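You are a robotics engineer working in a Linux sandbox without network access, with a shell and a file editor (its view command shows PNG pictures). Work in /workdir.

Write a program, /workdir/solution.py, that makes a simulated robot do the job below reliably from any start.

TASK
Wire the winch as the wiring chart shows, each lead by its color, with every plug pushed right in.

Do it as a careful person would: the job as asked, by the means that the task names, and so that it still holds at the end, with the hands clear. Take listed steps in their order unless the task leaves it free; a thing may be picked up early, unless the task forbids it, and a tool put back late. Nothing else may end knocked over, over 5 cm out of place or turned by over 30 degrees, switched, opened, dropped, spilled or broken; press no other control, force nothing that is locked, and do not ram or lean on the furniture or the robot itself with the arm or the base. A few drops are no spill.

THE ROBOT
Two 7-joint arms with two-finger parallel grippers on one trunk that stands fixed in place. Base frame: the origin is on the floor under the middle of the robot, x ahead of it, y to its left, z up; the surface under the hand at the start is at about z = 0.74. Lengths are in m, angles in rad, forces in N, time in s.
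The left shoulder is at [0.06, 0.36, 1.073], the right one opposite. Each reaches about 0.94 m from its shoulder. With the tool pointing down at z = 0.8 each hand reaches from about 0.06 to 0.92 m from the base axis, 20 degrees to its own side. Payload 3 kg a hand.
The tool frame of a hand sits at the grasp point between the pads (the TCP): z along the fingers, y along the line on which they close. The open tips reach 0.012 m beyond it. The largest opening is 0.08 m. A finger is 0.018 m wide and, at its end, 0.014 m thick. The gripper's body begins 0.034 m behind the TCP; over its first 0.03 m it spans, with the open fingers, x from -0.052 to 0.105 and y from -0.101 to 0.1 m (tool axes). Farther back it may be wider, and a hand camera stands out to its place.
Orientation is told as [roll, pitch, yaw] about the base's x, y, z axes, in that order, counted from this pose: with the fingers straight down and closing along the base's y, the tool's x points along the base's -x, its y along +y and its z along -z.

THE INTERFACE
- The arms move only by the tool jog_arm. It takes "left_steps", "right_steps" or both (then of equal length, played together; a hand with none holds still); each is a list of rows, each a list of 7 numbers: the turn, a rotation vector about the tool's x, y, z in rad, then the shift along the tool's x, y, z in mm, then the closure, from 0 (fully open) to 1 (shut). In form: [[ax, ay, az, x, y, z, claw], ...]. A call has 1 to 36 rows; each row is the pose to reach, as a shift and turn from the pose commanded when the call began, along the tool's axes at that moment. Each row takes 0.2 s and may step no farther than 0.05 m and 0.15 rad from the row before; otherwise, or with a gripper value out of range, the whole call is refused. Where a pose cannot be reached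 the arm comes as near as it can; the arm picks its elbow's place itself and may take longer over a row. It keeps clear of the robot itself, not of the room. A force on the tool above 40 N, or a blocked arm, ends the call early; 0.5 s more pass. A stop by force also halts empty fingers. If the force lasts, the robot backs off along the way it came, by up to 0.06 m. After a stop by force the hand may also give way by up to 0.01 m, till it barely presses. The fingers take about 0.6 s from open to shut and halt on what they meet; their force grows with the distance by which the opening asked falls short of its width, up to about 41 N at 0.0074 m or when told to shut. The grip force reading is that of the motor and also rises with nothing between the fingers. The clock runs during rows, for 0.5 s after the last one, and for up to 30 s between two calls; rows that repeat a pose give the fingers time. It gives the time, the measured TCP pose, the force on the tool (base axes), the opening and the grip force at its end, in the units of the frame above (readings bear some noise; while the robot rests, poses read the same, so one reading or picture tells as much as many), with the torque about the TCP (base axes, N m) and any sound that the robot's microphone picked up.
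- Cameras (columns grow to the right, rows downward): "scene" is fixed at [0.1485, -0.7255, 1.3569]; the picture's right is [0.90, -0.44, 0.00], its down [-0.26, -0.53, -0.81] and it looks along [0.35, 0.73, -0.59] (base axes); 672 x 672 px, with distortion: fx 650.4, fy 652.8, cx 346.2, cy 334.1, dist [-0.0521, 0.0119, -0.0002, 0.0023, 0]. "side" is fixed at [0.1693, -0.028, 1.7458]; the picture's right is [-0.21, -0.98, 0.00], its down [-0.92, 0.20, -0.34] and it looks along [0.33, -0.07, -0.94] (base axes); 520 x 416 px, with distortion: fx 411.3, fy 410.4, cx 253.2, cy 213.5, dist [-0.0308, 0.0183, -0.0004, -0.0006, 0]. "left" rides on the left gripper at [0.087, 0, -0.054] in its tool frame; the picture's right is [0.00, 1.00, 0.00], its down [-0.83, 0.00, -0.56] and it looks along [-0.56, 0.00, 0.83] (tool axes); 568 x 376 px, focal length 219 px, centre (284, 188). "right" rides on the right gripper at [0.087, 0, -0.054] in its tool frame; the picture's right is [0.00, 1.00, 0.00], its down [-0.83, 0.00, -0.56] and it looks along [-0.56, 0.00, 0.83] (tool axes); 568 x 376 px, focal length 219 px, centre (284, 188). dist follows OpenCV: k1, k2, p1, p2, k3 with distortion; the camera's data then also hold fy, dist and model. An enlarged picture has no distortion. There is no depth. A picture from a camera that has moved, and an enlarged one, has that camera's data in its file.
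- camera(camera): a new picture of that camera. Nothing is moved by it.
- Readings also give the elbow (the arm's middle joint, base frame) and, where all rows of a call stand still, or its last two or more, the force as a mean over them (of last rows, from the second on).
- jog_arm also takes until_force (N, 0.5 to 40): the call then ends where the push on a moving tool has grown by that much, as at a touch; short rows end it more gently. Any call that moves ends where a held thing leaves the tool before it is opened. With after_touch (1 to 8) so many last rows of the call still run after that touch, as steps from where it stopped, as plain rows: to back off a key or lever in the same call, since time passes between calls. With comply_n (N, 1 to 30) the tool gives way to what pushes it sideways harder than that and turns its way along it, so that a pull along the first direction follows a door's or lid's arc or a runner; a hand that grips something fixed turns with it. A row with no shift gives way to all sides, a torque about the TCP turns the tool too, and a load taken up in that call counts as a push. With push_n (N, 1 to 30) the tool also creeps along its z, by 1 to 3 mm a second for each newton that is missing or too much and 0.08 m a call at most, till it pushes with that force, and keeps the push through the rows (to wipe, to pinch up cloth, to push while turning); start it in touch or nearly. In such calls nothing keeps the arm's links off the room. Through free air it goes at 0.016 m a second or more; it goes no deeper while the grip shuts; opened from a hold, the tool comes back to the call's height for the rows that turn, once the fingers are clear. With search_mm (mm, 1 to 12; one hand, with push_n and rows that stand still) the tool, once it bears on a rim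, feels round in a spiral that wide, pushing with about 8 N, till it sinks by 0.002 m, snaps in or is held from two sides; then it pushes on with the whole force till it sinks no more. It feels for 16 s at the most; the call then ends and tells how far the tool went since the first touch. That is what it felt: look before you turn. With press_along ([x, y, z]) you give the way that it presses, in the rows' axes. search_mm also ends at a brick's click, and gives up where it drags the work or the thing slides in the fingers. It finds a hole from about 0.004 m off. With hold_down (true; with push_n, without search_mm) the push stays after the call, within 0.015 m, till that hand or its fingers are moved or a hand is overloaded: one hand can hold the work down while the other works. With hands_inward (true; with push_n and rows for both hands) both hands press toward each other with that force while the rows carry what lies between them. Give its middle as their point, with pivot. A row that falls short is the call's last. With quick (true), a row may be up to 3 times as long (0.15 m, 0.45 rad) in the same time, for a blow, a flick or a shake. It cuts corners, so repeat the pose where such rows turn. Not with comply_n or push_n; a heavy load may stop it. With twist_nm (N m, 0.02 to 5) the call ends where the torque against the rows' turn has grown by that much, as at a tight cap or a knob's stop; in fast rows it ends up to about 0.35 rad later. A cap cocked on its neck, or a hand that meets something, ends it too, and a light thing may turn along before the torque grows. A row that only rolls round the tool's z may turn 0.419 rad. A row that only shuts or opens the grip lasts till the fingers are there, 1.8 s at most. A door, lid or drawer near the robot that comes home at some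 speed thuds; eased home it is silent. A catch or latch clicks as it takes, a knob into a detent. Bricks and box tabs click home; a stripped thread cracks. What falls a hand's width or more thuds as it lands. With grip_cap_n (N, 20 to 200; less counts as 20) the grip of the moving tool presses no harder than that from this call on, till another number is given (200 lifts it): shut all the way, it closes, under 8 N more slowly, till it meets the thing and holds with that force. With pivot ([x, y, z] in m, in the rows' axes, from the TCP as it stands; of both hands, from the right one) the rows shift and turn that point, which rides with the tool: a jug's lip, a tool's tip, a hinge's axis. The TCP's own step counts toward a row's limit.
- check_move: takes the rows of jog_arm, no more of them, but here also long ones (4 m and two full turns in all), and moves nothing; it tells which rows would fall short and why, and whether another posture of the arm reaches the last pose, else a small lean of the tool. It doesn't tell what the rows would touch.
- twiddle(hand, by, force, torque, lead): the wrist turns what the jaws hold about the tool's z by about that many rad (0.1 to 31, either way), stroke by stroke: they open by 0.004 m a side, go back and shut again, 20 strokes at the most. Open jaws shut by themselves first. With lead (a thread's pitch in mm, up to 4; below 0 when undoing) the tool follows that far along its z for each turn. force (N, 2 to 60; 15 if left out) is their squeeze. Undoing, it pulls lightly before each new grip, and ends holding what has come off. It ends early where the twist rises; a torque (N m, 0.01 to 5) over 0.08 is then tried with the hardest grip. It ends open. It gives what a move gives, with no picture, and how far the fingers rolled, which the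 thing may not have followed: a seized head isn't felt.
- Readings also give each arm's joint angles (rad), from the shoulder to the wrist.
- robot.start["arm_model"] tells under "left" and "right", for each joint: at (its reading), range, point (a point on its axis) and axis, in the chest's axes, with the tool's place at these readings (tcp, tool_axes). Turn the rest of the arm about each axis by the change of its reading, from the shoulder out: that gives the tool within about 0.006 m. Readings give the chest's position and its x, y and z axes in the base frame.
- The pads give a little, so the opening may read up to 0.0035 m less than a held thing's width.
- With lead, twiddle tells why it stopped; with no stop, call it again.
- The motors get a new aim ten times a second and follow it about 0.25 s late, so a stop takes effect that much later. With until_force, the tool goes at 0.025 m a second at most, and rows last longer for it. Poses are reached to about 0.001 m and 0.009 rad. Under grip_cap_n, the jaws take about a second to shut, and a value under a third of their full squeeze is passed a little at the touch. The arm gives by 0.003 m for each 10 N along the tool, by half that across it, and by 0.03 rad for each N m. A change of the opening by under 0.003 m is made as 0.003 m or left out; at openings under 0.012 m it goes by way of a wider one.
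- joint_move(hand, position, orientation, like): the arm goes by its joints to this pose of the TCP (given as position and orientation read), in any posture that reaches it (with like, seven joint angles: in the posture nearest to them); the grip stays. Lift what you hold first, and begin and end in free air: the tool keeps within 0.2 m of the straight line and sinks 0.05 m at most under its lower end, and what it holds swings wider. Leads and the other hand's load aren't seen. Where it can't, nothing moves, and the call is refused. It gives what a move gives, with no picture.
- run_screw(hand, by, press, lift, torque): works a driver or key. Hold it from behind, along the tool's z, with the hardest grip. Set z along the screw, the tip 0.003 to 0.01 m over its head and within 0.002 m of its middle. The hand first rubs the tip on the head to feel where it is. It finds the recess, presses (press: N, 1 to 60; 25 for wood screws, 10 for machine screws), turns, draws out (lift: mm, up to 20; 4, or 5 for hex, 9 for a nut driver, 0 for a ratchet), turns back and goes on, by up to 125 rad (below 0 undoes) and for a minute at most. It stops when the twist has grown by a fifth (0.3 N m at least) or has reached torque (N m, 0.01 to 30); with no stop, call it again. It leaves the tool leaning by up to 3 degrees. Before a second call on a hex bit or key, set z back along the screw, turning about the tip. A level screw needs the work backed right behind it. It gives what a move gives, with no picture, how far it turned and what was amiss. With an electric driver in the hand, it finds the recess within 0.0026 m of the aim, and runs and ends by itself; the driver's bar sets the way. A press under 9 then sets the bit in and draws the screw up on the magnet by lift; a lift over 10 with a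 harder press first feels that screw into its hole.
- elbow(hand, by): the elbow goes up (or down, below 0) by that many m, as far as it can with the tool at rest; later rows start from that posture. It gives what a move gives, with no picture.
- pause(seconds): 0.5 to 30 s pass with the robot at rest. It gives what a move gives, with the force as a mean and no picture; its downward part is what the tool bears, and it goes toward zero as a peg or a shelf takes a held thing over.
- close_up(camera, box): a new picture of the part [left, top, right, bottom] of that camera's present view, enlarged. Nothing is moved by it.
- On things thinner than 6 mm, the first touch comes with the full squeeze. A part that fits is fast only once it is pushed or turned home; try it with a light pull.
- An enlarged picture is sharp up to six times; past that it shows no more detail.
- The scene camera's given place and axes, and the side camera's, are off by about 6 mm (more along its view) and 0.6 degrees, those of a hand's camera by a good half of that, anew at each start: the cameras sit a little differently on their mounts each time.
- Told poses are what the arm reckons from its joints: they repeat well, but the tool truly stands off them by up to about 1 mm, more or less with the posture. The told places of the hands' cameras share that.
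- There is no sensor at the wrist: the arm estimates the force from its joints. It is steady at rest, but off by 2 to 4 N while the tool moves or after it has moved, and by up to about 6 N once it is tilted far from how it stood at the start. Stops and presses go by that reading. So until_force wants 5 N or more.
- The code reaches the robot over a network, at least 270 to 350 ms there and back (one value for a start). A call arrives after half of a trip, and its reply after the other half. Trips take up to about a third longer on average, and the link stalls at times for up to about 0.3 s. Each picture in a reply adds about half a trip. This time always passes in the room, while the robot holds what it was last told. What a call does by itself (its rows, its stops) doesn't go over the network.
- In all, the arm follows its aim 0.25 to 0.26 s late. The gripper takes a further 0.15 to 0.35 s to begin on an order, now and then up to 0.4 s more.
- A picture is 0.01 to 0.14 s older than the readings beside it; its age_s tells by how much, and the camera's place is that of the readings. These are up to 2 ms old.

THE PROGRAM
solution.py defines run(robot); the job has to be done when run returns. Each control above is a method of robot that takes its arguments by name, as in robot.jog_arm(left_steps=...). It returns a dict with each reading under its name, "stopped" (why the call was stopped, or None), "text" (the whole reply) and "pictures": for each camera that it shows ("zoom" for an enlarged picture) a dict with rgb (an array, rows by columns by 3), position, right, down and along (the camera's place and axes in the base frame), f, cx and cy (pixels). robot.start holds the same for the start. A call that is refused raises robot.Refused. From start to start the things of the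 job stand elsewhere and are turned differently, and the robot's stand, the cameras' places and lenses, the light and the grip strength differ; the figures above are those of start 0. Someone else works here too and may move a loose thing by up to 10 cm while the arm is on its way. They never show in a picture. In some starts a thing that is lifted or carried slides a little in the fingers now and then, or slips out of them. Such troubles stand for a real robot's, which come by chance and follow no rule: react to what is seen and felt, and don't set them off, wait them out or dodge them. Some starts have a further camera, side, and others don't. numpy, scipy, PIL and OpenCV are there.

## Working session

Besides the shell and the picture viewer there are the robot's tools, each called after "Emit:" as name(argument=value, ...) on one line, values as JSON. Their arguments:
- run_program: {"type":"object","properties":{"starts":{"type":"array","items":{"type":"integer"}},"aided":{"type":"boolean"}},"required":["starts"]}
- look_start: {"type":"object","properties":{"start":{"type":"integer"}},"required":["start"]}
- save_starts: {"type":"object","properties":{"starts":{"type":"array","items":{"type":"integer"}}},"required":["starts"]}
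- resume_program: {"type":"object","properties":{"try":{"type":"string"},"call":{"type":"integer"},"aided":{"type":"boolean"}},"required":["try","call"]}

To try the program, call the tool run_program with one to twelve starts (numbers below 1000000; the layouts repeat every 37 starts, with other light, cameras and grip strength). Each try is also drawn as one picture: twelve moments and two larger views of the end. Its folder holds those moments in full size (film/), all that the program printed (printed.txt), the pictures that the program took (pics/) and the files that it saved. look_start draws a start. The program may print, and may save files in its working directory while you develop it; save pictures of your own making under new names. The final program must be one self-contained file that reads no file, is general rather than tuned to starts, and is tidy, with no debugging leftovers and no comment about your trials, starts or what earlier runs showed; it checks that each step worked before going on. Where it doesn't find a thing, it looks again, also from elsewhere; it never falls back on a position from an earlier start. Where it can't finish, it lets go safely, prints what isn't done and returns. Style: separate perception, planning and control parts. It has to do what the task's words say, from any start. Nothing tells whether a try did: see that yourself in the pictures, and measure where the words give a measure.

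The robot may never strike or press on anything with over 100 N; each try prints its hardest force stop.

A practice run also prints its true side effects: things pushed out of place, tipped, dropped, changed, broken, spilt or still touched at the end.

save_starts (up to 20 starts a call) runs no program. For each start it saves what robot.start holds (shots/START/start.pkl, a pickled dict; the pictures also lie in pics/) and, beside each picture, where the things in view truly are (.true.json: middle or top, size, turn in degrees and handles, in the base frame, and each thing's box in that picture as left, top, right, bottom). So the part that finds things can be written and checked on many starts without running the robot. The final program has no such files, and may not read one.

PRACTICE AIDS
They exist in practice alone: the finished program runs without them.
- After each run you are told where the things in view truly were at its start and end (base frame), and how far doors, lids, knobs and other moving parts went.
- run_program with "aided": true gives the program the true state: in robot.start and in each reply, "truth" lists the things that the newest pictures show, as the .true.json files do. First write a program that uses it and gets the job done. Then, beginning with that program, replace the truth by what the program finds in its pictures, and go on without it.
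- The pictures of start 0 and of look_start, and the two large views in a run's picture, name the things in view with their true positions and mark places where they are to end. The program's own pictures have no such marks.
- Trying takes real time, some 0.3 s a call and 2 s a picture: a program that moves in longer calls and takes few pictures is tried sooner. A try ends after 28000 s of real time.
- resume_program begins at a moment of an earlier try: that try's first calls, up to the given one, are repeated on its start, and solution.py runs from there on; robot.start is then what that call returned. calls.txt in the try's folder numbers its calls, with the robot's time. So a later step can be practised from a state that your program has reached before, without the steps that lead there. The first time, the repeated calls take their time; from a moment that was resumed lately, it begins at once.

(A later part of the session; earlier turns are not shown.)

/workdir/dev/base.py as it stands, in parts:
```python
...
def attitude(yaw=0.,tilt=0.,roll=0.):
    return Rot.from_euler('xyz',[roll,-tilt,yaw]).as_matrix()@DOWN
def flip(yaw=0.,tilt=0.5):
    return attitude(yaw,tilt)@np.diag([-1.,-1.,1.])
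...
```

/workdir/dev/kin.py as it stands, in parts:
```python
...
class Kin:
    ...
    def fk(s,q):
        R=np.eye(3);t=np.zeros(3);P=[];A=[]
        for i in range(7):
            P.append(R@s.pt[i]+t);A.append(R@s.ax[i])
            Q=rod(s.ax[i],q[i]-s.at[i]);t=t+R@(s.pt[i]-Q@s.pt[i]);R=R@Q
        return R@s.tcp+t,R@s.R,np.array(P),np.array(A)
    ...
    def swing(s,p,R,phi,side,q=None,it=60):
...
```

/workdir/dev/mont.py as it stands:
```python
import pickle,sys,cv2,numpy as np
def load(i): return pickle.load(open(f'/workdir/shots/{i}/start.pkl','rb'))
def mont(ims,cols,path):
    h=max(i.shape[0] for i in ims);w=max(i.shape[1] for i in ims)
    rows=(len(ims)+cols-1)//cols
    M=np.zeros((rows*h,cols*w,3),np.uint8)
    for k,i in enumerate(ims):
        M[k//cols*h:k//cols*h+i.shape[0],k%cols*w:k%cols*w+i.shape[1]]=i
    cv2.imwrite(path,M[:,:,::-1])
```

View /workdir/start0/pics/000_scene.png

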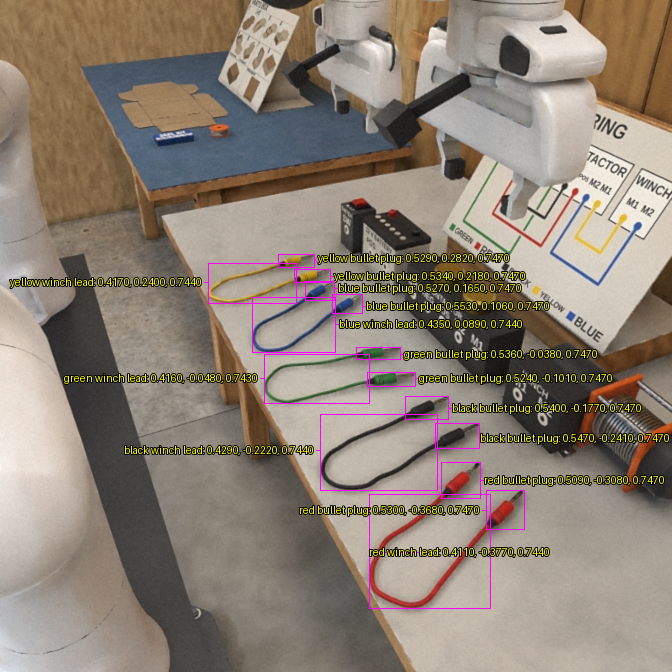

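```bash
cd /workdir; ls v shots/0 shots/0/pics runs/006_start0 runs/006_start0/pics; python -c "
import pickle
s=pickle.load(open('shots/0/start.pkl','rb'))
print(s.keys()); print(s['text'][:1500])
for k,p in s['pictures'].items(): print(k,{a:(b.shape if a=='rgb' else b) for a,b in p.items()})
import glob
n=0
for i in range(37):
    s=pickle.load(open(f'shots/{i}/start.pkl','rb')); print(i,list(s['pictures']),s['left_position'],s['right_position'],s['chest position'],s['pictures']['scene']['position'].round(2))
"
```

```text
runs/006_start0:
a1.pkl
a4.pkl
a5.pkl
a6.pkl
b1.pkl
b4.pkl
b5.pkl
b6.pkl
c1.pkl
c4.pkl
c5.pkl
c6.pkl
calls.txt
film
film.png
pics
printed.txt
solution.py

runs/006_start0/pics:
000_left.json
000_left.png
000_right.json
000_right.png
000_scene.json
000_scene.png
000_side.json
000_side.png
010_right.json
010_right.png
014_right.json
014_right.png
016_right.json
016_right.png
020_right.json
020_right.png
029_right.json
029_right.png
033_right.json
033_right.png
035_right.json
035_right.png
039_right.json
039_right.png
048_right.json
048_right.png
052_right.json
052_right.png
054_right.json
054_right.png
058_right.json
058_right.png

shots/0:
pics
start.pkl

shots/0/pics:
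000_left.json
000_left.png
000_left.true.json
000_right.json
000_right.png
000_right.true.json
000_scene.json
000_scene.png
000_scene.true.json
000_side.json
000_side.png
000_side.true.json

v:
a.png
b.png
dict_keys(['stopped', 'text', 't', 'left_position', 'left_orientation', 'left_wrist_force', 'left_wrist_torque', 'left_width', 'left_gripper_force', 'left_joint angles', 'left_elbow', 'right_position', 'right_orientation', 'right_wrist_force', 'right_wrist_torque', 'right_width', 'right_gripper_force', 'right_joint angles', 'right_elbow', 'chest position', 'chest axes', 'pictures', 'arm_model'])
t: 0.0
left_position: [0.5686, 0.1194, 1.0648]
left_orientation: [0.0, 0.0, 0.0]
left_wrist_force: [0.0, 0.0, 0.0]
left_wrist_torque: [0.0, 0.0, 0.0]
left_width: 0.0799
left_gripper_force: 0.1
left_joint angles: [0.363, 0.051, 0.08, 2.023, -0.005, 1.068, 0.445]
left_elbow: [0.1488, 0.319, 1.3839]
right_position: [0.4955, -0.286, 1.125]
right_orientation: [0.0, 0.0, 0.0]
right_wrist_force: [0.0, 0.0, 0.0]
right_wrist_torque: [0.0, 0.0, 0.0]
right_width: 0.0799
right_gripper_force: 0.0
right_joint angles: [0.08, -0.36, 0.08, 2.309, 0.03, 1.192, 0.143]
right_elbow: [0.025, -0.3561, 1.398]
chest position: [-0.0, 0.0001, 1.0729]
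chest axes: [[1.0, 0.0, 0.0], [0.0, 1.0, 0.0], [0.0, 0.0, 1.0]]
scene {'position': array([ 0.1485, -0.7255,  1.3569]), 'right': array([ 0.8999, -0.4362,  0.    ]), 'down': array([-0.2577, -0.5318, -0.8067]), 'along': array([ 0.3519,  0.7259, -0.5909]), 'f': 650.4, 'cx': 346.2, 'cy': 334.1, 'fy': 652.8, 'dist': array([-0.0521,  0.0119, -0.0002,  0.0023,  0.    ]), 'model': 'radial', 'age_s': 0.107, 'rgb': (672, 672, 3)}
right {'position': array([ 0.4085, -0.2857,  1.1791]), 'right': array([ 0.e+00,  1.e+00, -3.e-04]), 'down': array([8.257e-01, 1.000e-04, 5.642e-01]), 'along': array([ 5.642e-01, -2.000e-04, -8.257e-01]), 'f': 219.0, 'cx': 284.0, 'cy': 188.0, 'age_s': 0.112, 'rgb': (376, 568, 3)}
left {'position': array([0.4828, 0.119 , 1.118 ]), 'right': array([-1.e-03,  1.e+00, -4.e-04]), 'down': array([0.8251, 0.0011, 0.565 ]), 'along': array([ 5.650e-01,  3.000e-04, -8.251e-01]), 'f': 219.0, 'cx': 284.0, 'cy': 188.0, 'age_s': 0.124, 'rgb': (376, 568, 3)}
side {'position': array([ 0.1693, -0.028 ,  1.7458]), 'right': array([-0.2111, -0.9775,  0.    ]), 'down': array([-0.9201,  0.1987, -0.3376]), 'along': array([ 0.33  , -0.0713, -0.9413]), 'f': 411.3, 'cx': 253.2, 'cy': 213.5, 'fy': 410.4, 'dist': array([-0.0308,  0.0183, -0.0004, -0.0006,  0.    ]), 'model': 'radial', 'age_s': 0.126, 'rgb': (416, 520, 3)}
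0 ['scene', 'right', 'left', 'side'] [0.5686, 0.1194, 1.0648] [0.4955, -0.286, 1.125] [-0.0, 0.0001, 1.0729] [ 0.15 -0.73  1.36]
1 ['scene', 'right', 'left', 'side'] [0.4727, 0.3093, 1.0381] [0.6736, -0.1415, 1.0251] [-0.0, -0.0001, 1.0732] [0.21 0.92 1.26]
2 ['scene', 'right', 'left', 'side'] [0.5906, 0.3569, 1.0877] [0.4795, -0.0696, 1.0423] [0.0002, 0.0, 1.073] [ 0.47 -0.55  1.52]
3 ['scene', 'right', 'left', 'side'] [0.4295, 0.3836, 1.0759] [0.6816, -0.1544, 1.1294] [0.0001, -0.0, 1.0729] [-0.25  1.42  1.38]
4 ['scene', 'right', 'left', 'side'] [0.5239, 0.2784, 1.0993] [0.5571, -0.2398, 1.0293] [-0.0001, 0.0002, 1.0732] [ 0.71 -0.6   1.58]
5 ['scene', 'right', 'left', 'side'] [0.4624, 0.2856, 1.0319] [0.5393, -0.1424, 1.0503] [0.0001, 0.0, 1.0729] [0.25 0.87 1.15]
6 ['scene', 'right', 'left', 'side'] [0.4966, 0.1937, 1.122] [0.5242, -0.1846, 1.0309] [0.0001, -0.0001, 1.0729] [ 0.66 -0.62  1.58]
7 ['scene', 'right', 'left', 'side'] [0.6347, 0.2639, 1.0282] [0.5458, -0.2283, 1.0249] [-0.0001, 0.0001, 1.0732] [ 0.1  -0.55  1.44]
8 ['scene', 'right', 'left', 'side'] [0.4686, 0.2822, 1.1008] [0.6479, -0.1184, 1.0243] [0.0001, -0.0, 1.0729] [0.45 0.77 1.48]
9 ['scene', 'right', 'left', 'side'] [0.4428, 0.3012, 1.0826] [0.4846, -0.0193, 1.0976] [-0.0, 0.0002, 1.0729] [0.1  0.81 1.37]
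10 ['scene', 'right', 'left', 'side'] [0.5622, 0.3631, 1.1217] [0.522, -0.1137, 1.0867] [0.0001, -0.0001, 1.073] [0.08 0.6  1.49]
11 ['scene', 'right', 'left', 'side'] [0.4875, 0.2517, 1.0782] [0.5531, -0.2486, 1.113] [-0.0001, 0.0001, 1.073] [0.29 1.01 1.63]
12 ['scene', 'right', 'left', 'side'] [0.5803, 0.3623, 1.1167] [0.5618, -0.1535, 1.0961] [-0.0001, -0.0001, 1.073] [-0.31  1.26  1.58]
13 ['scene', 'right', 'left', 'side'] [0.6061, 0.2673, 1.1106] [0.5812, -0.2798, 1.0854] [0.0, -0.0, 1.0729] [0.22 0.58 1.44]
14 ['scene', 'right', 'left', 'side'] [0.5405, 0.1853, 1.1153] [0.5243, -0.285, 1.0725] [0.0001, 0.0001, 1.0731] [ 0.19 -0.05  1.77]
15 ['scene', 'right', 'left', 'side'] [0.4747, 0.2471, 1.1021] [0.5428, -0.2835, 1.074] [-0.0001, -0.0, 1.0731] [ 0.1  -0.6   1.42]
16 ['scene', 'right', 'left', 'side'] [0.6543, 0.1956, 1.0494] [0.5524, -0.3247, 1.0326] [0.0001, -0.0001, 1.073] [ 0.14 -0.67  1.42]
17 ['scene', 'right', 'left', 'side'] [0.5521, 0.1914, 1.087] [0.6318, -0.2532, 1.0609] [0.0001, 0.0001, 1.0732] [0.07 0.61 1.39]
18 ['scene', 'right', 'left', 'side'] [0.4427, 0.2909, 1.0874] [0.5517, -0.1822, 1.0985] [-0.0001, 0.0, 1.073] [ 0.18 -0.68  1.23]
19 ['scene', 'right', 'left', 'side'] [0.5111, 0.391, 1.1106] [0.6173, -0.156, 1.126] [-0.0, -0.0001, 1.073] [ 0.16 -0.58  1.26]
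20 ['scene', 'right', 'left', 'side'] [0.5581, 0.2852, 1.0448] [0.5411, -0.1928, 1.0362] [0.0002, 0.0, 1.073] [0.19 0.56 1.56]
21 ['scene', 'right', 'left', 'side'] [0.5685, 0.2546, 1.1201] [0.6292, -0.183, 1.0664] [-0.0001, 0.0, 1.073] [0.16 1.11 2.08]
22 ['scene', 'right', 'left', 'side'] [0.5511, 0.2612, 1.115] [0.5681, -0.2984, 1.057] [-0.0, 0.0, 1.0728] [ 0.15 -0.7   1.09]
23 ['scene', 'right', 'left', 'side'] [0.5793, 0.3429, 1.061] [0.5719, -0.0943, 1.0967] [-0.0001, 0.0, 1.0732] [ 0.42 -0.53  1.5 ]
24 ['scene', 'right', 'left', 'side'] [0.5768, 0.2375, 1.0732] [0.5422, -0.355, 1.0441] [-0.0002, -0.0001, 1.0729] [ 0.11 -0.66  1.46]
25 ['scene', 'right', 'left', 'side'] [0.5447, 0.2437, 1.047] [0.561, -0.1594, 1.0908] [0.0001, 0.0001, 1.073] [ 0.13 -0.69  1.27]
26 ['scene', 'right', 'left', 'side'] [0.4719, 0.2506, 1.0947] [0.5131, -0.1423, 1.0339] [0.0, 0.0002, 1.0731] [0.28 0.76 1.36]
27 ['scene', 'right', 'left', 'side'] [0.4604, 0.2428, 1.1186] [0.5645, -0.2862, 1.1036] [-0.0, 0.0001, 1.0729] [0.25 0.69 1.29]
28 ['scene', 'right', 'left', 'side'] [0.6247, 0.1669, 1.0684] [0.6147, -0.3233, 1.0785] [-0.0001, 0.0001, 1.0731] [ 0.14 -0.64  1.49]
29 ['scene', 'right', 'left', 'side'] [0.4729, 0.2139, 1.1028] [0.6097, -0.2477, 1.1131] [-0.0, 0.0, 1.0732] [-0.    0.61  1.39]
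30 ['scene', 'right', 'left', 'side'] [0.5695, 0.2023, 1.0889] [0.6268, -0.2855, 1.0464] [0.0, -0.0, 1.0731] [ 0.06 -0.55  1.27]
31 ['scene', 'right', 'left', 'side'] [0.5433, 0.2264, 1.0678] [0.5152, -0.2762, 1.0953] [-0.0002, -0.0, 1.073] [ 0.19 -0.96  1.59]
32 ['scene', 'right', 'left', 'side'] [0.4634, 0.2552, 1.0807] [0.6008, -0.1335, 1.0903] [0.0001, 0.0001, 1.073] [0.73 0.68 1.5 ]
33 ['scene', 'right', 'left', 'side'] [0.4775, 0.2479, 1.1307] [0.6322, -0.2456, 1.1281] [-0.0, -0.0001, 1.073] [-0.06  1.08  1.26]
34 ['scene', 'right', 'left', 'side'] [0.5949, 0.1912, 1.0493] [0.5244, -0.3005, 1.0567] [-0.0, 0.0001, 1.0729] [ 0.74 -1.13  2.15]
35 ['scene', 'right', 'left', 'side'] [0.6507, 0.2041, 1.0997] [0.5327, -0.2591, 1.1301] [0.0001, -0.0, 1.0731] [ 0.13 -0.57  1.44]
36 ['scene', 'right', 'left', 'side'] [0.4804, 0.2604, 1.0624] [0.5375, -0.1403, 1.0742] [-0.0001, 0.0, 1.0734] [0.03 0.98 1.64]
```

View /workdir/start0/pics/000_side.png

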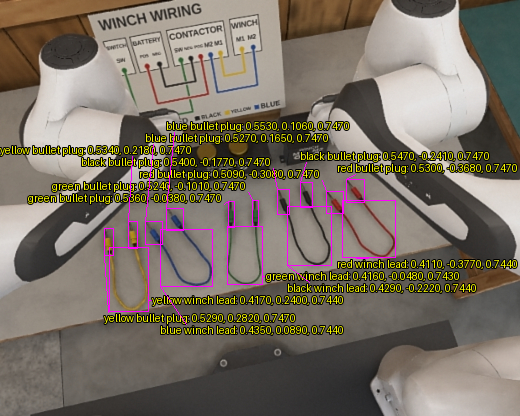

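```bash
cd /workdir; python - <<'E'
import json,glob,numpy as np
t=json.load(open('shots/0/pics/000_scene.true.json'))
print(type(t), t if len(str(t))<6000 else str(t)[:6000])
E
python - <<'E'
import pickle
s=pickle.load(open('/workdir/shots/0/start.pkl','rb'))
print(s['arm_model'])
E
```

```text
<class 'dict'> {'time_s': 0.0, 'things': [{'name': 'green winch lead', 'centre': [0.416, -0.048, 0.743], 'corners': [[0.37, -0.013, 0.742], [0.355, -0.068, 0.742], [0.491, -0.094, 0.747], [0.502, -0.031, 0.747]], 'top_z': 0.748, 'box': [264, 354, 369, 403]}, {'name': 'green bullet plug', 'centre': [0.536, -0.038, 0.747], 'size': [0.015, 0.015, 0.072], 'yaw': -101.0, 'tilt': 90, 'foot_top_z': [0.74, 0.755], 'box': [356, 347, 400, 359]}, {'name': 'green bullet plug', 'centre': [0.524, -0.101, 0.747], 'size': [0.015, 0.015, 0.072], 'yaw': -101.0, 'tilt': 90, 'foot_top_z': [0.74, 0.755], 'box': [367, 372, 415, 386]}, {'name': 'red winch lead', 'centre': [0.411, -0.377, 0.744], 'corners': [[0.477, -0.32, 0.747], [0.346, -0.383, 0.743], [0.373, -0.427, 0.743], [0.498, -0.38, 0.747]], 'top_z': 0.747, 'box': [369, 494, 490, 608]}, {'name': 'red bullet plug', 'centre': [0.509, -0.308, 0.747], 'size': [0.015, 0.015, 0.072], 'yaw': -70.0, 'tilt': 90, 'foot_top_z': [0.74, 0.755], 'box': [441, 462, 480, 498]}, {'name': 'red bullet plug', 'centre': [0.53, -0.368, 0.747], 'size': [0.015, 0.015, 0.072], 'yaw': -70.0, 'tilt': 90, 'foot_top_z': [0.74, 0.755], 'box': [486, 490, 524, 529]}, {'name': 'black winch lead', 'centre': [0.429, -0.222, 0.744], 'corners': [[0.506, -0.181, 0.747], [0.368, -0.207, 0.743], [0.371, -0.252, 0.743], [0.513, -0.245, 0.747]], 'top_z': 0.747, 'box': [320, 414, 437, 490]}, {'name': 'black bullet plug', 'centre': [0.54, -0.177, 0.747], 'size': [0.015, 0.015, 0.072],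 'yaw': -83.0, 'tilt': 90, 'foot_top_z': [0.74, 0.755], 'box': [405, 396, 448, 419]}, {'name': 'black bullet plug', 'centre': [0.547, -0.241, 0.747], 'size': [0.015, 0.015, 0.072], 'yaw': -83.0, 'tilt': 90, 'foot_top_z': [0.74, 0.755], 'box': [435, 423, 479, 448]}, {'name': 'yellow winch lead', 'centre': [0.417, 0.24, 0.744], 'corners': [[0.495, 0.279, 0.747], [0.351, 0.252, 0.743], [0.364, 0.209, 0.743], [0.5, 0.215, 0.747]], 'top_z': 0.747, 'box': [208, 263, 296, 303]}, {'name': 'yellow bullet plug', 'centre': [0.529, 0.282, 0.747], 'size': [0.015, 0.015, 0.072], 'yaw': -85.0, 'tilt': 90, 'foot_top_z': [0.74, 0.755], 'box': [278, 254, 314, 267]}, {'name': 'yellow bullet plug', 'centre': [0.534, 0.218, 0.747], 'size': [0.015, 0.015, 0.072], 'yaw': -85.0, 'tilt': 90, 'foot_top_z': [0.74, 0.755], 'box': [294, 269, 330, 282]}, {'name': 'blue winch lead', 'centre': [0.435, 0.089, 0.744], 'corners': [[0.496, 0.151, 0.747], [0.374, 0.084, 0.743], [0.388, 0.043, 0.743], [0.522, 0.093, 0.747]], 'top_z': 0.747, 'box': [252, 297, 335, 352]}, {'name': 'blue bullet plug', 'centre': [0.527, 0.165, 0.747], 'size': [0.015, 0.015, 0.072], 'yaw': -66.0, 'tilt': 90, 'foot_top_z': [0.74, 0.755], 'box': [305, 281, 334, 300]}, {'name': 'blue bullet plug', 'centre': [0.553, 0.106, 0.747], 'size': [0.015, 0.015, 0.072], 'yaw': -66.0, 'tilt': 90, 'foot_top_z': [0.74, 0.755], 'box': [332, 294, 362, 313]}]}
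{'left': {'at': [0.36268, 0.05096, 0.08029, 2.02249, -0.00454, 1.06814, 0.44523], 'range': [[-2.86234, 2.86234], [-1.72788, 1.72788], [-2.86234, 2.86234], [0.10472, 3.03687], [-2.86234, 2.86234], [-0.57596, 3.12414], [-3.64774, 2.07694]], 'point': [[0.06, 0.36, 0.0], [0.06, 0.36, 0.0], [0.0751, 0.3543, 0.3156], [0.1495, 0.319, 0.3114], [0.4893, 0.1573, 0.1988], [0.4893, 0.1573, 0.1988], [0.5687, 0.1194, 0.0918]], 'axis': [[0.0, 0.0, -1.0], [0.3548, 0.9349, 0.0], [-0.0476, 0.0181, -0.9987], [0.4285, 0.9035, -0.0041], [-0.791, 0.3773, 0.4816], [0.4305, 0.9026, -0.0001], [-0.0002, 0.0002, 1.0]], 'slides': [False, False, False, False, False, False, False], 'tcp': [0.5687, 0.1194, -0.0082], 'tool_axes': [[-1.0, -0.0002, -0.0002], [-0.0002, 1.0, -0.0002], [0.0002, -0.0002, -1.0]]}, 'right': {'at': [0.07976, -0.35936, 0.07941, 2.3089, 0.03019, 1.19136, 0.14329], 'range': [[-2.86234, 2.86234], [-1.72788, 1.72788], [-2.86234, 2.86234], [0.10472, 3.03687], [-2.86234, 2.86234], [-0.57596, 3.12414], [-3.64774, 2.07694]], 'point': [[0.06, -0.36, 0.0], [0.06, -0.36, 0.0], [-0.0508, -0.3688, 0.2958], [0.0254, -0.3562, 0.3247], [0.4084, -0.2986, 0.259], [0.4084, -0.2986, 0.259], [0.4954, -0.2861, 0.152]], 'axis': [[0.0, 0.0, 1.0], [-0.0796, 0.9968, 0.0], [-0.3506, -0.028, 0.9361], [-0.1534, 0.9878, -0.0279], [0.9193, 0.1323, -0.3706], [-0.1424, 0.9898, 0.0001], [-0.0003, 0.0, -1.0]], 'slides': [False, False, False, False, False, False, False], 'tcp': [0.4954, -0.2861, 0.052], 'tool_axes': [[-1.0, 0.0004, 0.0003], [0.0004, 1.0, 0.0], [-0.0003, 0.0, -1.0]]}}
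```

```bash
cd /workdir/dev; python - <<'E'
from mont import *
from geo import *
ims=[]
for i in range(37):
    s=load(i); ims.append(cv2.resize(s['pictures']['right']['rgb'][::-1,::-1],(284,188),interpolation=cv2.INTER_AREA))
mont(ims,6,'/workdir/v/a.png')
E
```

```text
(no output)
```

View /workdir/v/a.png

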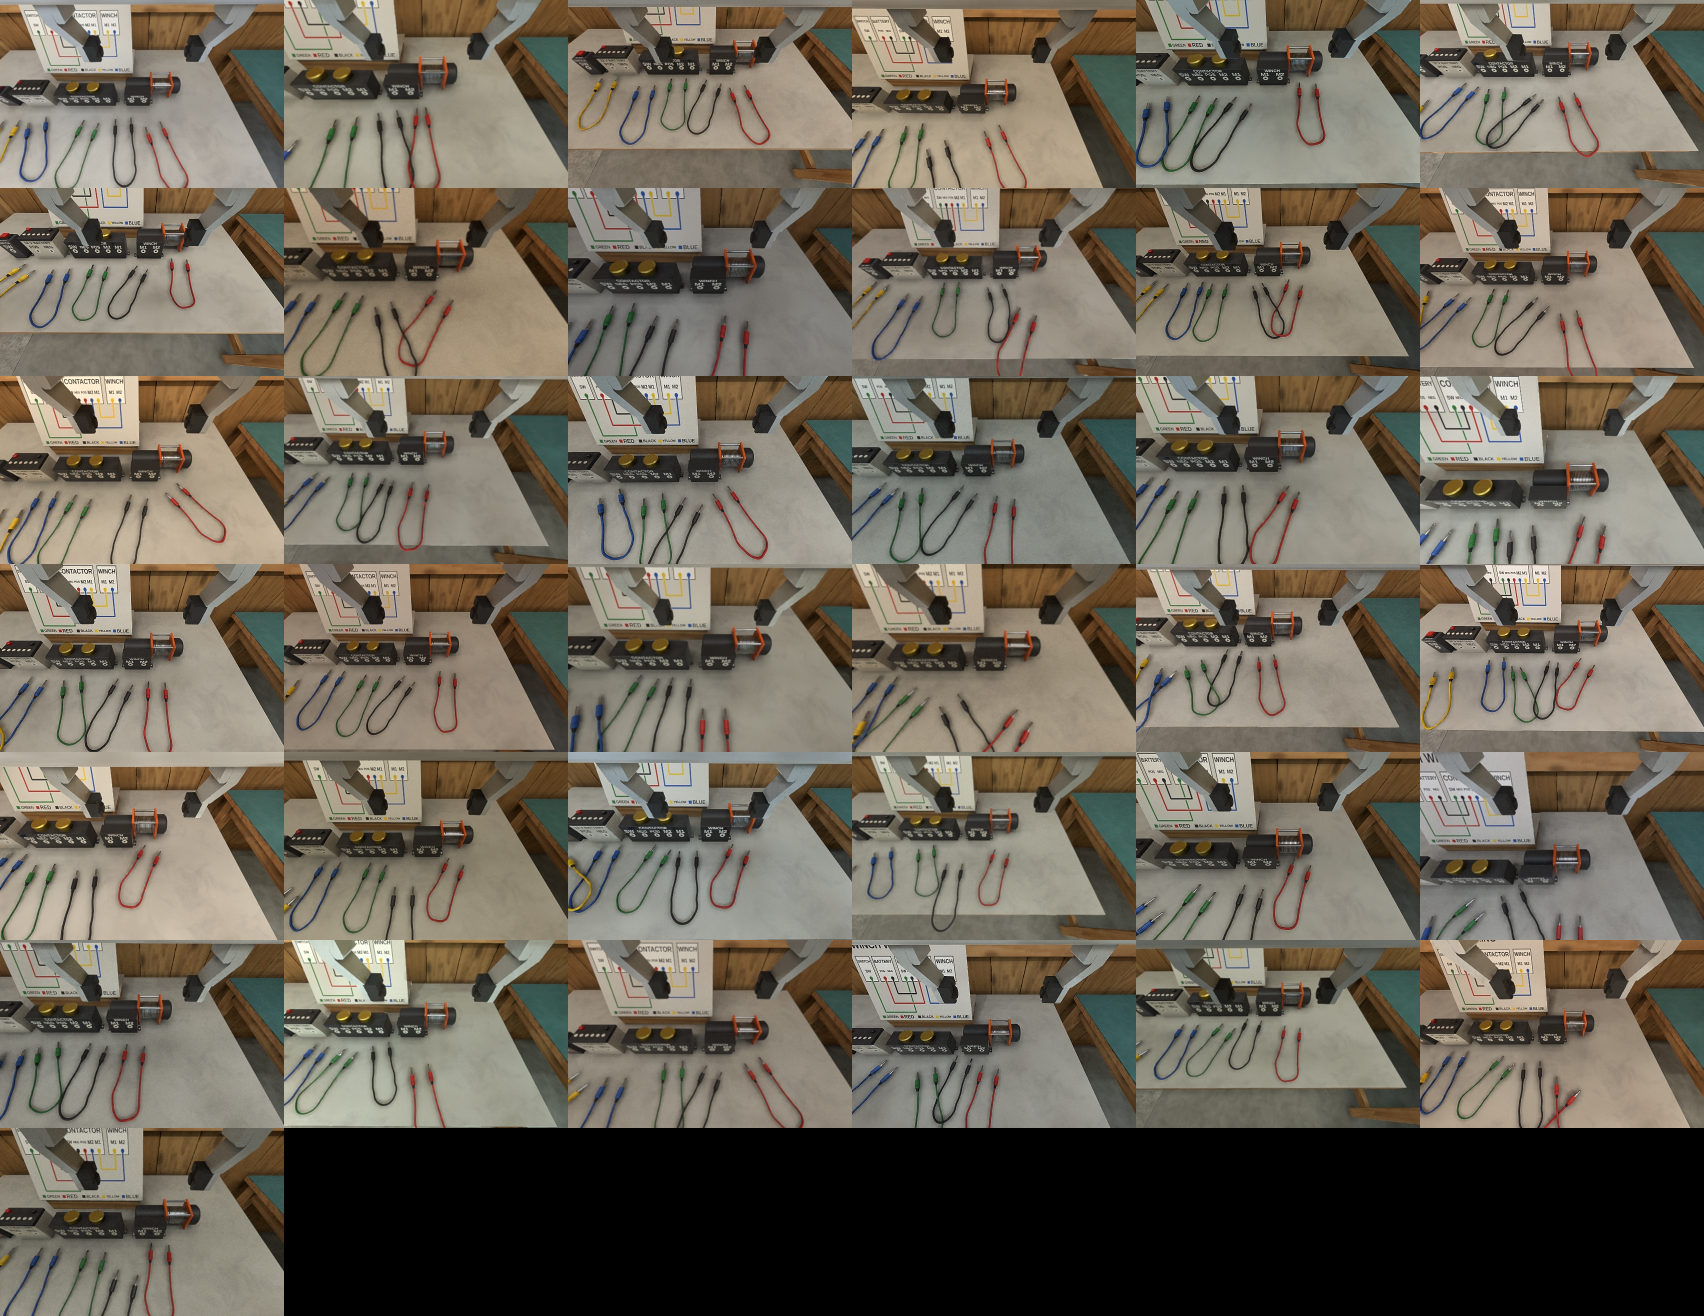

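```bash
cd /workdir/dev; python - <<'E'
from mont import *
from base import *
from kin import *
np.set_printoptions(precision=2,suppress=True,linewidth=200)
s=load(0);K=Kin(s,'right')
def t(name,p,R,phis=(0.3,0.7,1.1,1.5),q0=None):
    print(name,p)
    for phi in phis:
        q,e=K.swing(np.array(p),R,phi,-1,q0); P=K.fk(q)[2]
        print('    ',phi,q,'e=%.4f'%e,'elbow',P[3])
q0=[0.08,-0.36,0.08,2.3,0.03,1.19,0.14]
t('N tilt .3',[0.45,-0.25,1.10],attitude(0,0.3),(0,0.3,0.7),q0)
t('N tilt .5',[0.45,-0.2,1.10],attitude(0,0.5),(0,0.3,0.7),q0)
t('N tilt .2 low',[0.5,-0.25,0.9],attitude(0.4,0.2),(0,0.3,0.7),q0)
for x,y,z,yaw,tl in [(0.45,-0.2,0.9,0,1.0),(0.45,-0.1,0.9,0.3,1.1),(0.5,-0.1,1.0,0.3,1.3),(0.45,-0.1,1.0,0,0.6),(0.45,-0.3,1.0,0,0.5),(0.5,-0.3,1.2,0,0.5),(0.5,-0.55,1.2,0,0.5),(0.4,-0.62,1.1,0,0.5),(0.55,-0.6,0.76,0,0.5),(0.55,-0.6,0.76,-0.6,0.5),(0.55,-0.4,0.76,-0.9,0.5),(0.42,-0.35,0.76,0,0.5),(0.42,-0.35,0.76,0.8,0.5),(0.42,-0.35,0.76,-0.8,0.5)]:
    t(f'F yaw {yaw} tilt {tl}',[x,y,z],flip(yaw,tl))
E
```

```text
N tilt .3 [0.45, -0.25, 1.1]
     0 [ 0.3  -0.62 -0.    2.67 -0.12  0.81  0.37] e=0.0000 elbow [-0.05 -0.39  1.38]
     0.3 [ 0.72 -0.66 -0.39  2.65 -0.45  0.88  0.62] e=0.0001 elbow [-0.02 -0.47  1.37]
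     0.7 [ 1.17 -0.86 -0.75  2.61 -0.81  1.08  0.89] e=0.0000 elbow [ 0.03 -0.57  1.33]
N tilt .5 [0.45, -0.2, 1.1]
     0 [ 0.43 -0.62 -0.    2.74 -0.36  0.59  0.68] e=0.0000 elbow [-0.05 -0.41  1.38]
     0.3 [ 0.84 -0.67 -0.4   2.71 -0.73  0.72  0.95] e=0.0000 elbow [-0.01 -0.48  1.37]
     0.7 [ 1.3  -0.87 -0.76  2.66 -1.07  1.    1.17] e=0.0000 elbow [ 0.06 -0.57  1.32]
N tilt .2 low [0.5, -0.25, 0.9]
     0 [ 0.21 -0.01  0.04  2.68  0.11  0.28 -0.25] e=0.0001 elbow [ 0.14 -0.34  1.39]
     0.3 [ 1.74 -0.3  -1.62  2.64 -0.7   0.37  0.33] e=0.0000 elbow [ 0.16 -0.44  1.37]
     0.7 [ 1.73 -0.7  -1.62  2.58 -1.19  0.68  0.64] e=0.0000 elbow [ 0.17 -0.55  1.31]
F yaw 0 tilt 1.0 [0.45, -0.2, 0.9]
     0.3 [-1.46  0.31  1.86  2.83 -2.42  0.82 -0.59] e=0.0001 elbow [ 0.15 -0.43  1.38]
     0.7 [-1.35  0.7   1.64  2.88 -2.47  1.06 -0.89] e=0.0000 elbow [ 0.18 -0.54  1.32]
     1.1 [-1.37  1.09  1.51  2.92 -2.58  1.28 -1.17] e=0.0000 elbow [ 0.2  -0.62  1.22]
     1.5 [-1.43  1.46  1.36  2.96 -2.77  1.46 -1.47] e=0.0000 elbow [ 0.18 -0.66  1.09]
F yaw 0.3 tilt 1.1 [0.45, -0.1, 0.9]
     0.3 [-0.89  0.3   1.48  2.73 -2.63  0.85 -0.51] e=0.0001 elbow [ 0.19 -0.39  1.37]
     0.7 [-0.99  0.7   1.47  2.77 -2.67  1.04 -0.85] e=0.0000 elbow [ 0.24 -0.49  1.31]
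     1.1 [-1.07  1.1   1.41  2.8  -2.77  1.2  -1.18] e=0.0000 elbow [ 0.27 -0.57  1.21]
     1.5 [-1.17  1.48  1.31  2.83 -2.86  1.32 -1.51] e=0.0190 elbow [ 0.26 -0.62  1.08]
F yaw 0.3 tilt 1.3 [0.5, -0.1, 1.0]
     0.3 [-1.45  0.33  2.    2.67 -2.68  0.82 -0.55] e=0.0000 elbow [ 0.14 -0.42  1.38]
     0.7 [-1.24  0.71  1.74  2.71 -2.7   0.99 -0.9 ] e=0.0000 elbow [ 0.2  -0.52  1.32]
     1.1 [-1.19  1.1   1.62  2.74 -2.78  1.14 -1.23] e=0.0000 elbow [ 0.24 -0.59  1.22]
     1.5 [-1.2   1.5   1.52  2.77 -2.86  1.25 -1.57] e=0.0160 elbow [ 0.25 -0.62  1.09]
F yaw 0 tilt 0.6 [0.45, -0.1, 1.0]
     0.3 [-1.67  0.38  2.28  2.63 -1.3   0.62 -1.5 ] e=0.0000 elbow [ 0.12 -0.43  1.39]
     0.7 [-1.27  0.72  1.95  2.62 -1.52  0.97 -1.44] e=0.0000 elbow [ 0.19 -0.51  1.33]
     1.1 [-1.1   1.1   1.88  2.62 -1.7   1.33 -1.45] e=0.0000 elbow [ 0.25 -0.57  1.24]
     1.5 [-0.98  1.49  1.87  2.64 -1.87  1.69 -1.52] e=0.0000 elbow [ 0.3  -0.58  1.12]
F yaw 0 tilt 0.5 [0.45, -0.3, 1.0]
     0.3 [-2.59  0.56  2.59  2.91 -0.96  0.35 -2.29] e=0.0000 elbow [-0.01 -0.45  1.38]
     0.7 [-2.15  0.82  2.16  2.86 -1.33  0.68 -2.06] e=0.0000 elbow [ 0.01 -0.57  1.32]
     1.1 [-1.92  1.17  1.99  2.85 -1.53  1.04 -2.01] e=0.0000 elbow [ 0.04 -0.65  1.23]
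     1.5 [-1.77  1.54  1.91  2.85 -1.68  1.41 -2.02] e=0.0000 elbow [ 0.07 -0.68  1.11]
F yaw 0 tilt 0.5 [0.5, -0.3, 1.2]
     0.3 [-2.58  0.68  2.8   2.5  -0.44  0.84 -2.68] e=0.0000 elbow [-0.04 -0.46  1.37]
     0.7 [-2.12  0.85  2.48  2.46 -0.81  1.04 -2.42] e=0.0001 elbow [ 0.   -0.55  1.33]
     1.1 [-1.79  1.09  2.33  2.42 -1.08  1.31 -2.24] e=0.0000 elbow [ 0.06 -0.62  1.27]
     1.5 [-1.51  1.37  2.31  2.39 -1.3   1.62 -2.14] e=0.0000 elbow [ 0.14 -0.65  1.19]
F yaw 0 tilt 0.5 [0.5, -0.55, 1.2]
     0.3 [-2.86  0.61  2.66  2.42 -0.13  0.8  -3.45] e=0.1027 elbow [-0.04 -0.43  1.37]
     0.7 [-2.63  0.77  2.34  2.38 -0.52  0.88 -3.17] e=0.0001 elbow [-0.07 -0.5   1.34]
     1.1 [-2.32  1.04  2.2   2.33 -0.88  1.1  -2.92] e=0.0000 elbow [-0.06 -0.59  1.27]
     1.5 [-2.08  1.35  2.2   2.3  -1.15  1.39 -2.77] e=0.0001 elbow [-0.03 -0.65  1.19]
F yaw 0 tilt 0.5 [0.4, -0.62, 1.1]
     0.3 [-2.86  0.85  2.57  2.79 -0.17  0.73 -3.65] e=0.2304 elbow [-0.11 -0.46  1.33]
     0.7 [-2.86  0.87  2.27  2.67 -0.51  0.73 -3.47] e=0.0702 elbow [-0.12 -0.48  1.32]
     1.1 [-2.75  1.13  2.1   2.62 -0.88  0.92 -3.21] e=0.0000 elbow [-0.16 -0.53  1.25]
     1.5 [-2.54  1.46  2.05  2.59 -1.15  1.23 -3.03] e=0.0000 elbow [-0.16 -0.59  1.14]
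F yaw 0 tilt 0.5 [0.55, -0.6, 0.76]
     0.3 [-1.09  0.78  0.42  1.99 -2.32 -0.1  -1.64] e=0.0001 elbow [ 0.22 -0.59  1.24]
     0.7 [-1.54  0.99  0.82  2.15 -1.92  0.23 -2.33] e=0.0000 elbow [ 0.13 -0.65  1.2 ]
     1.1 [-1.79  1.28  1.05  2.2  -1.97  0.54 -2.54] e=0.0000 elbow [ 0.06 -0.68  1.12]
     1.5 [-1.97  1.62  1.19  2.25 -2.07  0.84 -2.71] e=0.0000 elbow [ 0.01 -0.68  1.03]
F yaw -0.6 tilt 0.5 [0.55, -0.6, 0.76]
     0.3 [-1.06  0.68  0.47  2.15 -2.14  0.26 -1.2 ] e=0.0000 elbow [ 0.22 -0.56  1.27]
     0.7 [-1.49  0.92  0.89  2.22 -2.12  0.56 -1.5 ] e=0.0000 elbow [ 0.15 -0.64  1.22]
     1.1 [-1.74  1.24  1.11  2.26 -2.19  0.84 -1.72] e=0.0001 elbow [ 0.08 -0.68  1.14]
     1.5 [-1.9   1.6   1.23  2.31 -2.31  1.12 -1.93] e=0.0000 elbow [ 0.03 -0.68  1.04]
F yaw -0.9 tilt 0.5 [0.55, -0.4, 0.76]
     0.3 [-0.66  0.57  0.56  2.34 -1.79  0.61 -0.78] e=0.0000 elbow [ 0.27 -0.47  1.3 ]
     0.7 [-1.1   0.85  0.99  2.37 -1.93  0.94 -0.89] e=0.0000 elbow [ 0.24 -0.57  1.25]
     1.1 [-1.32  1.19  1.18  2.4  -2.08  1.25 -1.02] e=0.0001 elbow [ 0.21 -0.64  1.16]
     1.5 [-1.46  1.56  1.27  2.44 -2.27  1.55 -1.19] e=0.0000 elbow [ 0.17 -0.67  1.05]
F yaw 0 tilt 0.5 [0.42, -0.35, 0.76]
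     0.3 [-0.88  0.46  0.7   2.65 -2.76  0.38 -0.7 ] e=0.0000 elbow [ 0.23 -0.48  1.33]
     0.7 [-1.41  0.78  1.    2.72 -2.54  0.59 -1.29] e=0.0000 elbow [ 0.17 -0.6   1.27]
     1.1 [-1.68  1.13  1.06  2.78 -2.5   0.83 -1.68] e=0.0000 elbow [ 0.1  -0.67  1.17]
     1.5 [-1.9   1.47  1.02  2.82 -2.54  1.05 -2.  ] e=0.0000 elbow [ 0.02 -0.68  1.06]
F yaw 0.8 tilt 0.5 [0.42, -0.35, 0.76]
     0.3 [-0.96  0.62  0.98  2.34 -2.86 -0.16  0.02] e=0.4129 elbow [ 0.24 -0.5   1.3 ]
     0.7 [-1.43  0.89  0.83  2.57 -2.28  0.15 -2.47] e=0.0001 elbow [ 0.16 -0.63  1.23]
     1.1 [-1.75  1.19  0.96  2.67 -2.08  0.47 -2.93] e=0.0000 elbow [ 0.07 -0.68  1.15]
     1.5 [-1.99  1.51  0.99  2.72 -2.08  0.79 -3.16] e=0.0000 elbow [-0.01 -0.68  1.05]
F yaw -0.8 tilt 0.5 [0.42, -0.35, 0.76]
     0.3 [-0.78  0.43  0.75  2.7  -2.02  0.66 -0.49] e=0.0000 elbow [ 0.23 -0.45  1.33]
     0.7 [-1.23  0.75  1.1   2.74 -2.08  0.99 -0.68] e=0.0000 elbow [ 0.21 -0.56  1.28]
     1.1 [-1.45  1.11  1.19  2.78 -2.2   1.31 -0.87] e=0.0000 elbow [ 0.17 -0.65  1.18]
     1.5 [-1.61  1.48  1.17  2.82 -2.37  1.59 -1.07] e=0.0001 elbow [ 0.12 -0.68  1.07]
```

```bash
cd /workdir/dev; cat > m1.py <<'E'
import numpy as np, cv2, pickle, time
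from scipy.spatial.transform import Rotation as Rot
DOWN=np.diag([-1.,1.,-1.])
def attitude(yaw=0.,tilt=0.):
    return Rot.from_euler('xyz',[0,-tilt,yaw]).as_matrix()@DOWN
def flip(yaw=0.,tilt=0.5):
    return attitude(yaw,tilt)@np.diag([-1.,-1.,1.])
def extra(L):
    return [l for l in L['text'].split('\n') if not l.startswith(('left_','right_','chest','t:','left joints','right joints'))]
def proj(p,X):
    d=np.asarray(X)-p['position'];z=d@p['along']
    return np.stack([p['cx']+p['f']*(d@p['right'])/z,p['cy']+p['f']*(d@p['down'])/z],-1)
class Arm:
    def __init__(s,robot,h):
        s.r=robot;s.h=h;s.side=1 if h=='left' else -1;s.K=Kin(robot.start,h);s.L=robot.start;s.claw=0.;s.cmd=s.pose()
        p,R=s.cmd;c=robot.start['pictures'][h]
        s.cp=R.T@(c['position']-p);s.ca={k:R.T@c[k] for k in('right','down','along')};s.ci={k:c[k] for k in('f','cx','cy')}
    def pose(s):
        return np.array(s.L[s.h+'_position']), Rot.from_euler('xyz',s.L[s.h+'_orientation']).as_matrix()@DOWN
    def q(s): return np.array(s.L[s.h+'_joint angles'])
    def width(s): return s.L[s.h+'_width']
    def posture(s,p,R):
        best=(1e9,None)
        for phi in (0.5,0.7,0.9,1.1,1.3,1.5):
            q,e=s.K.swing(np.array(p,float),R,phi,s.side)
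            if e>1e-3: continue
            m=np.minimum(q-s.K.rng[:,0],s.K.rng[:,1]-q)
            c=np.sum(np.maximum(0,0.35-m)**2)*10+4*max(0,0.6-q[5])**2+4*max(0,0.7-q[1])**2+0.3*(phi-1.0)**2
            if m.min()>0.03 and q[3]>0.75 and c<best[0]: best=(c,q)
        return best
    def jm(s,p,R,q=None):
        p=np.array(p,float)
        if q is None: q=s.posture(p,R)[1]
        t=time.time()
        L=s.L=s.r.joint_move(hand=s.h,position=[float(a) for a in p],orientation=[float(a) for a in Rot.from_matrix(R@DOWN).as_euler('xyz')],like=[float(a) for a in q])
        s.cmd=(p,R)
        print(f"jm {s.h[0]} t={L['t']} p={L[s.h+'_position']} err={np.round(1000*(s.pose()[0]-p),1)} dq={np.abs(s.q()-q).max():.2f} q={L[s.h+'_joint angles']} w={s.width()} real={time.time()-t:.1f}",extra(L) or '')
        return L
    def rows(s,way,step,turn):
        p0,R0=s.cmd; p,R,c=p0,R0,s.claw; out=[]
        for w in way:
            q,Q=np.array(w[0],float),w[1]; d=w[2] if len(w)>2 else c
            rv=Rot.from_matrix(R.T@Q).as_rotvec()
            n=max(1,int(np.ceil(np.linalg.norm(q-p)/step-1e-6)),int(np.ceil(np.linalg.norm(rv)/turn)))
            for k in range(1,n+1):
                pk=p+(q-p)*k/n; Rk=R@Rot.from_rotvec(rv*k/n).as_matrix()
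                out.append([*map(float,Rot.from_matrix(R0.T@Rk).as_rotvec()),*map(float,1000*R0.T@(pk-p0)),float(d)])
            p,R,c=q,Q,d
        s.claw=c; s.cmd=(p,R)
        return out
    def go(s,*way,step=0.04,turn=0.12,hold=0,**kw):
        rows=s.rows(way,step,turn); rows+=[rows[-1]]*hold; h=s.h
        t=time.time()
        L=s.L=s.r.jog_arm(**{h+'_steps':rows},**kw)
        print(f"go {h[0]} n={len(rows)} t={L['t']} p={L[h+'_position']} err={np.round(1000*(s.pose()[0]-way[-1][0]),1)} F={L[h+'_wrist_force']} w={L[h+'_width']} q={L[h+'_joint angles']} real={time.time()-t:.1f}",extra(L) or '')
        if L['stopped'] or 'push_n' in kw or 'comply_n' in kw: s.cmd=s.pose()
        return L
    def look(s,name,pts=None,pad=4):
        t=time.time()
        if pts is None:
            L=s.r.camera(camera=s.h);pic=L['pictures'][s.h]
        else:
            p,R=s.pose();c=dict(position=p+R@s.cp,**{k:R@v for k,v in s.ca.items()},**s.ci)
            u=proj(c,pts);lo=np.maximum(u.min(0)-pad,0);hi=np.minimum(u.max(0)+pad,[568,376])
            L=s.r.close_up(camera=s.h,box=[int(lo[0]),int(lo[1]),int(hi[0]),int(hi[1])]);pic=L['pictures']['zoom']
        pic=dict(pic);pic.update(hand=s.h,tcp=s.pose(),truth=L.get('truth'),width=s.width())
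        print('look',name,'f=%.0f'%pic['f'],'real=%.1f'%(time.time()-t))
        pickle.dump(pic,open(f'{name}.pkl','wb'));return pic
E
cat > e5.py <<'E'
def box(x0,x1,y0,y1,z0=0.77,z1=0.795):
    return np.array([[x,y,z] for x in(x0,x1) for y in(y0,y1) for z in(z0,z1)])
def run(robot):
    A={h:Arm(robot,h) for h in('left','right')}
    for h,a in A.items():
        a.go(([0.48,0.06+0.26*a.side,1.02],attitude(0,0.3)))
    for h,a in A.items():
        y=0.06+0.26*a.side
        a.look(h+'_n0')
        a.look(h+'_n1',box(0.62,0.82,y-0.27,y+0.02)); a.look(h+'_n2',box(0.62,0.82,y-0.02,y+0.27))
    for h,a in A.items():
        s=a.side
        a.go(([0.50,0.06+0.38*s,0.92],attitude(-0.5*s,0.3)))
    for h,a in A.items():
        s=a.side
        a.look(h+'_n3',box(0.64,0.79,0.06+0.3*s,0.06-0.1*s))
    for h,a in A.items():
        s=a.side
        a.jm([0.45,0.03+0.12*s,0.89],flip(0,1.1))
        a.look(h+'_f0')
        a.look(h+'_f1',box(0.64,0.79,0.06+0.27*s,0.06-0.05*s))
        a.jm([0.48,0.03+0.08*s,1.0],flip(0,1.4))
        a.look(h+'_f2')
        a.look(h+'_f3',box(0.85,0.95,-0.17,0.33,0.8,1.05))
        a.jm([0.50,0.06+0.2*s,0.98],flip(0,0.6))
        a.look(h+'_f4')
        a.jm([0.45,0.60*s,1.05],flip(0.3*s,0.5))
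E
cat kin.py m1.py e5.py > ../solution.py
```

```text
(no output)
```

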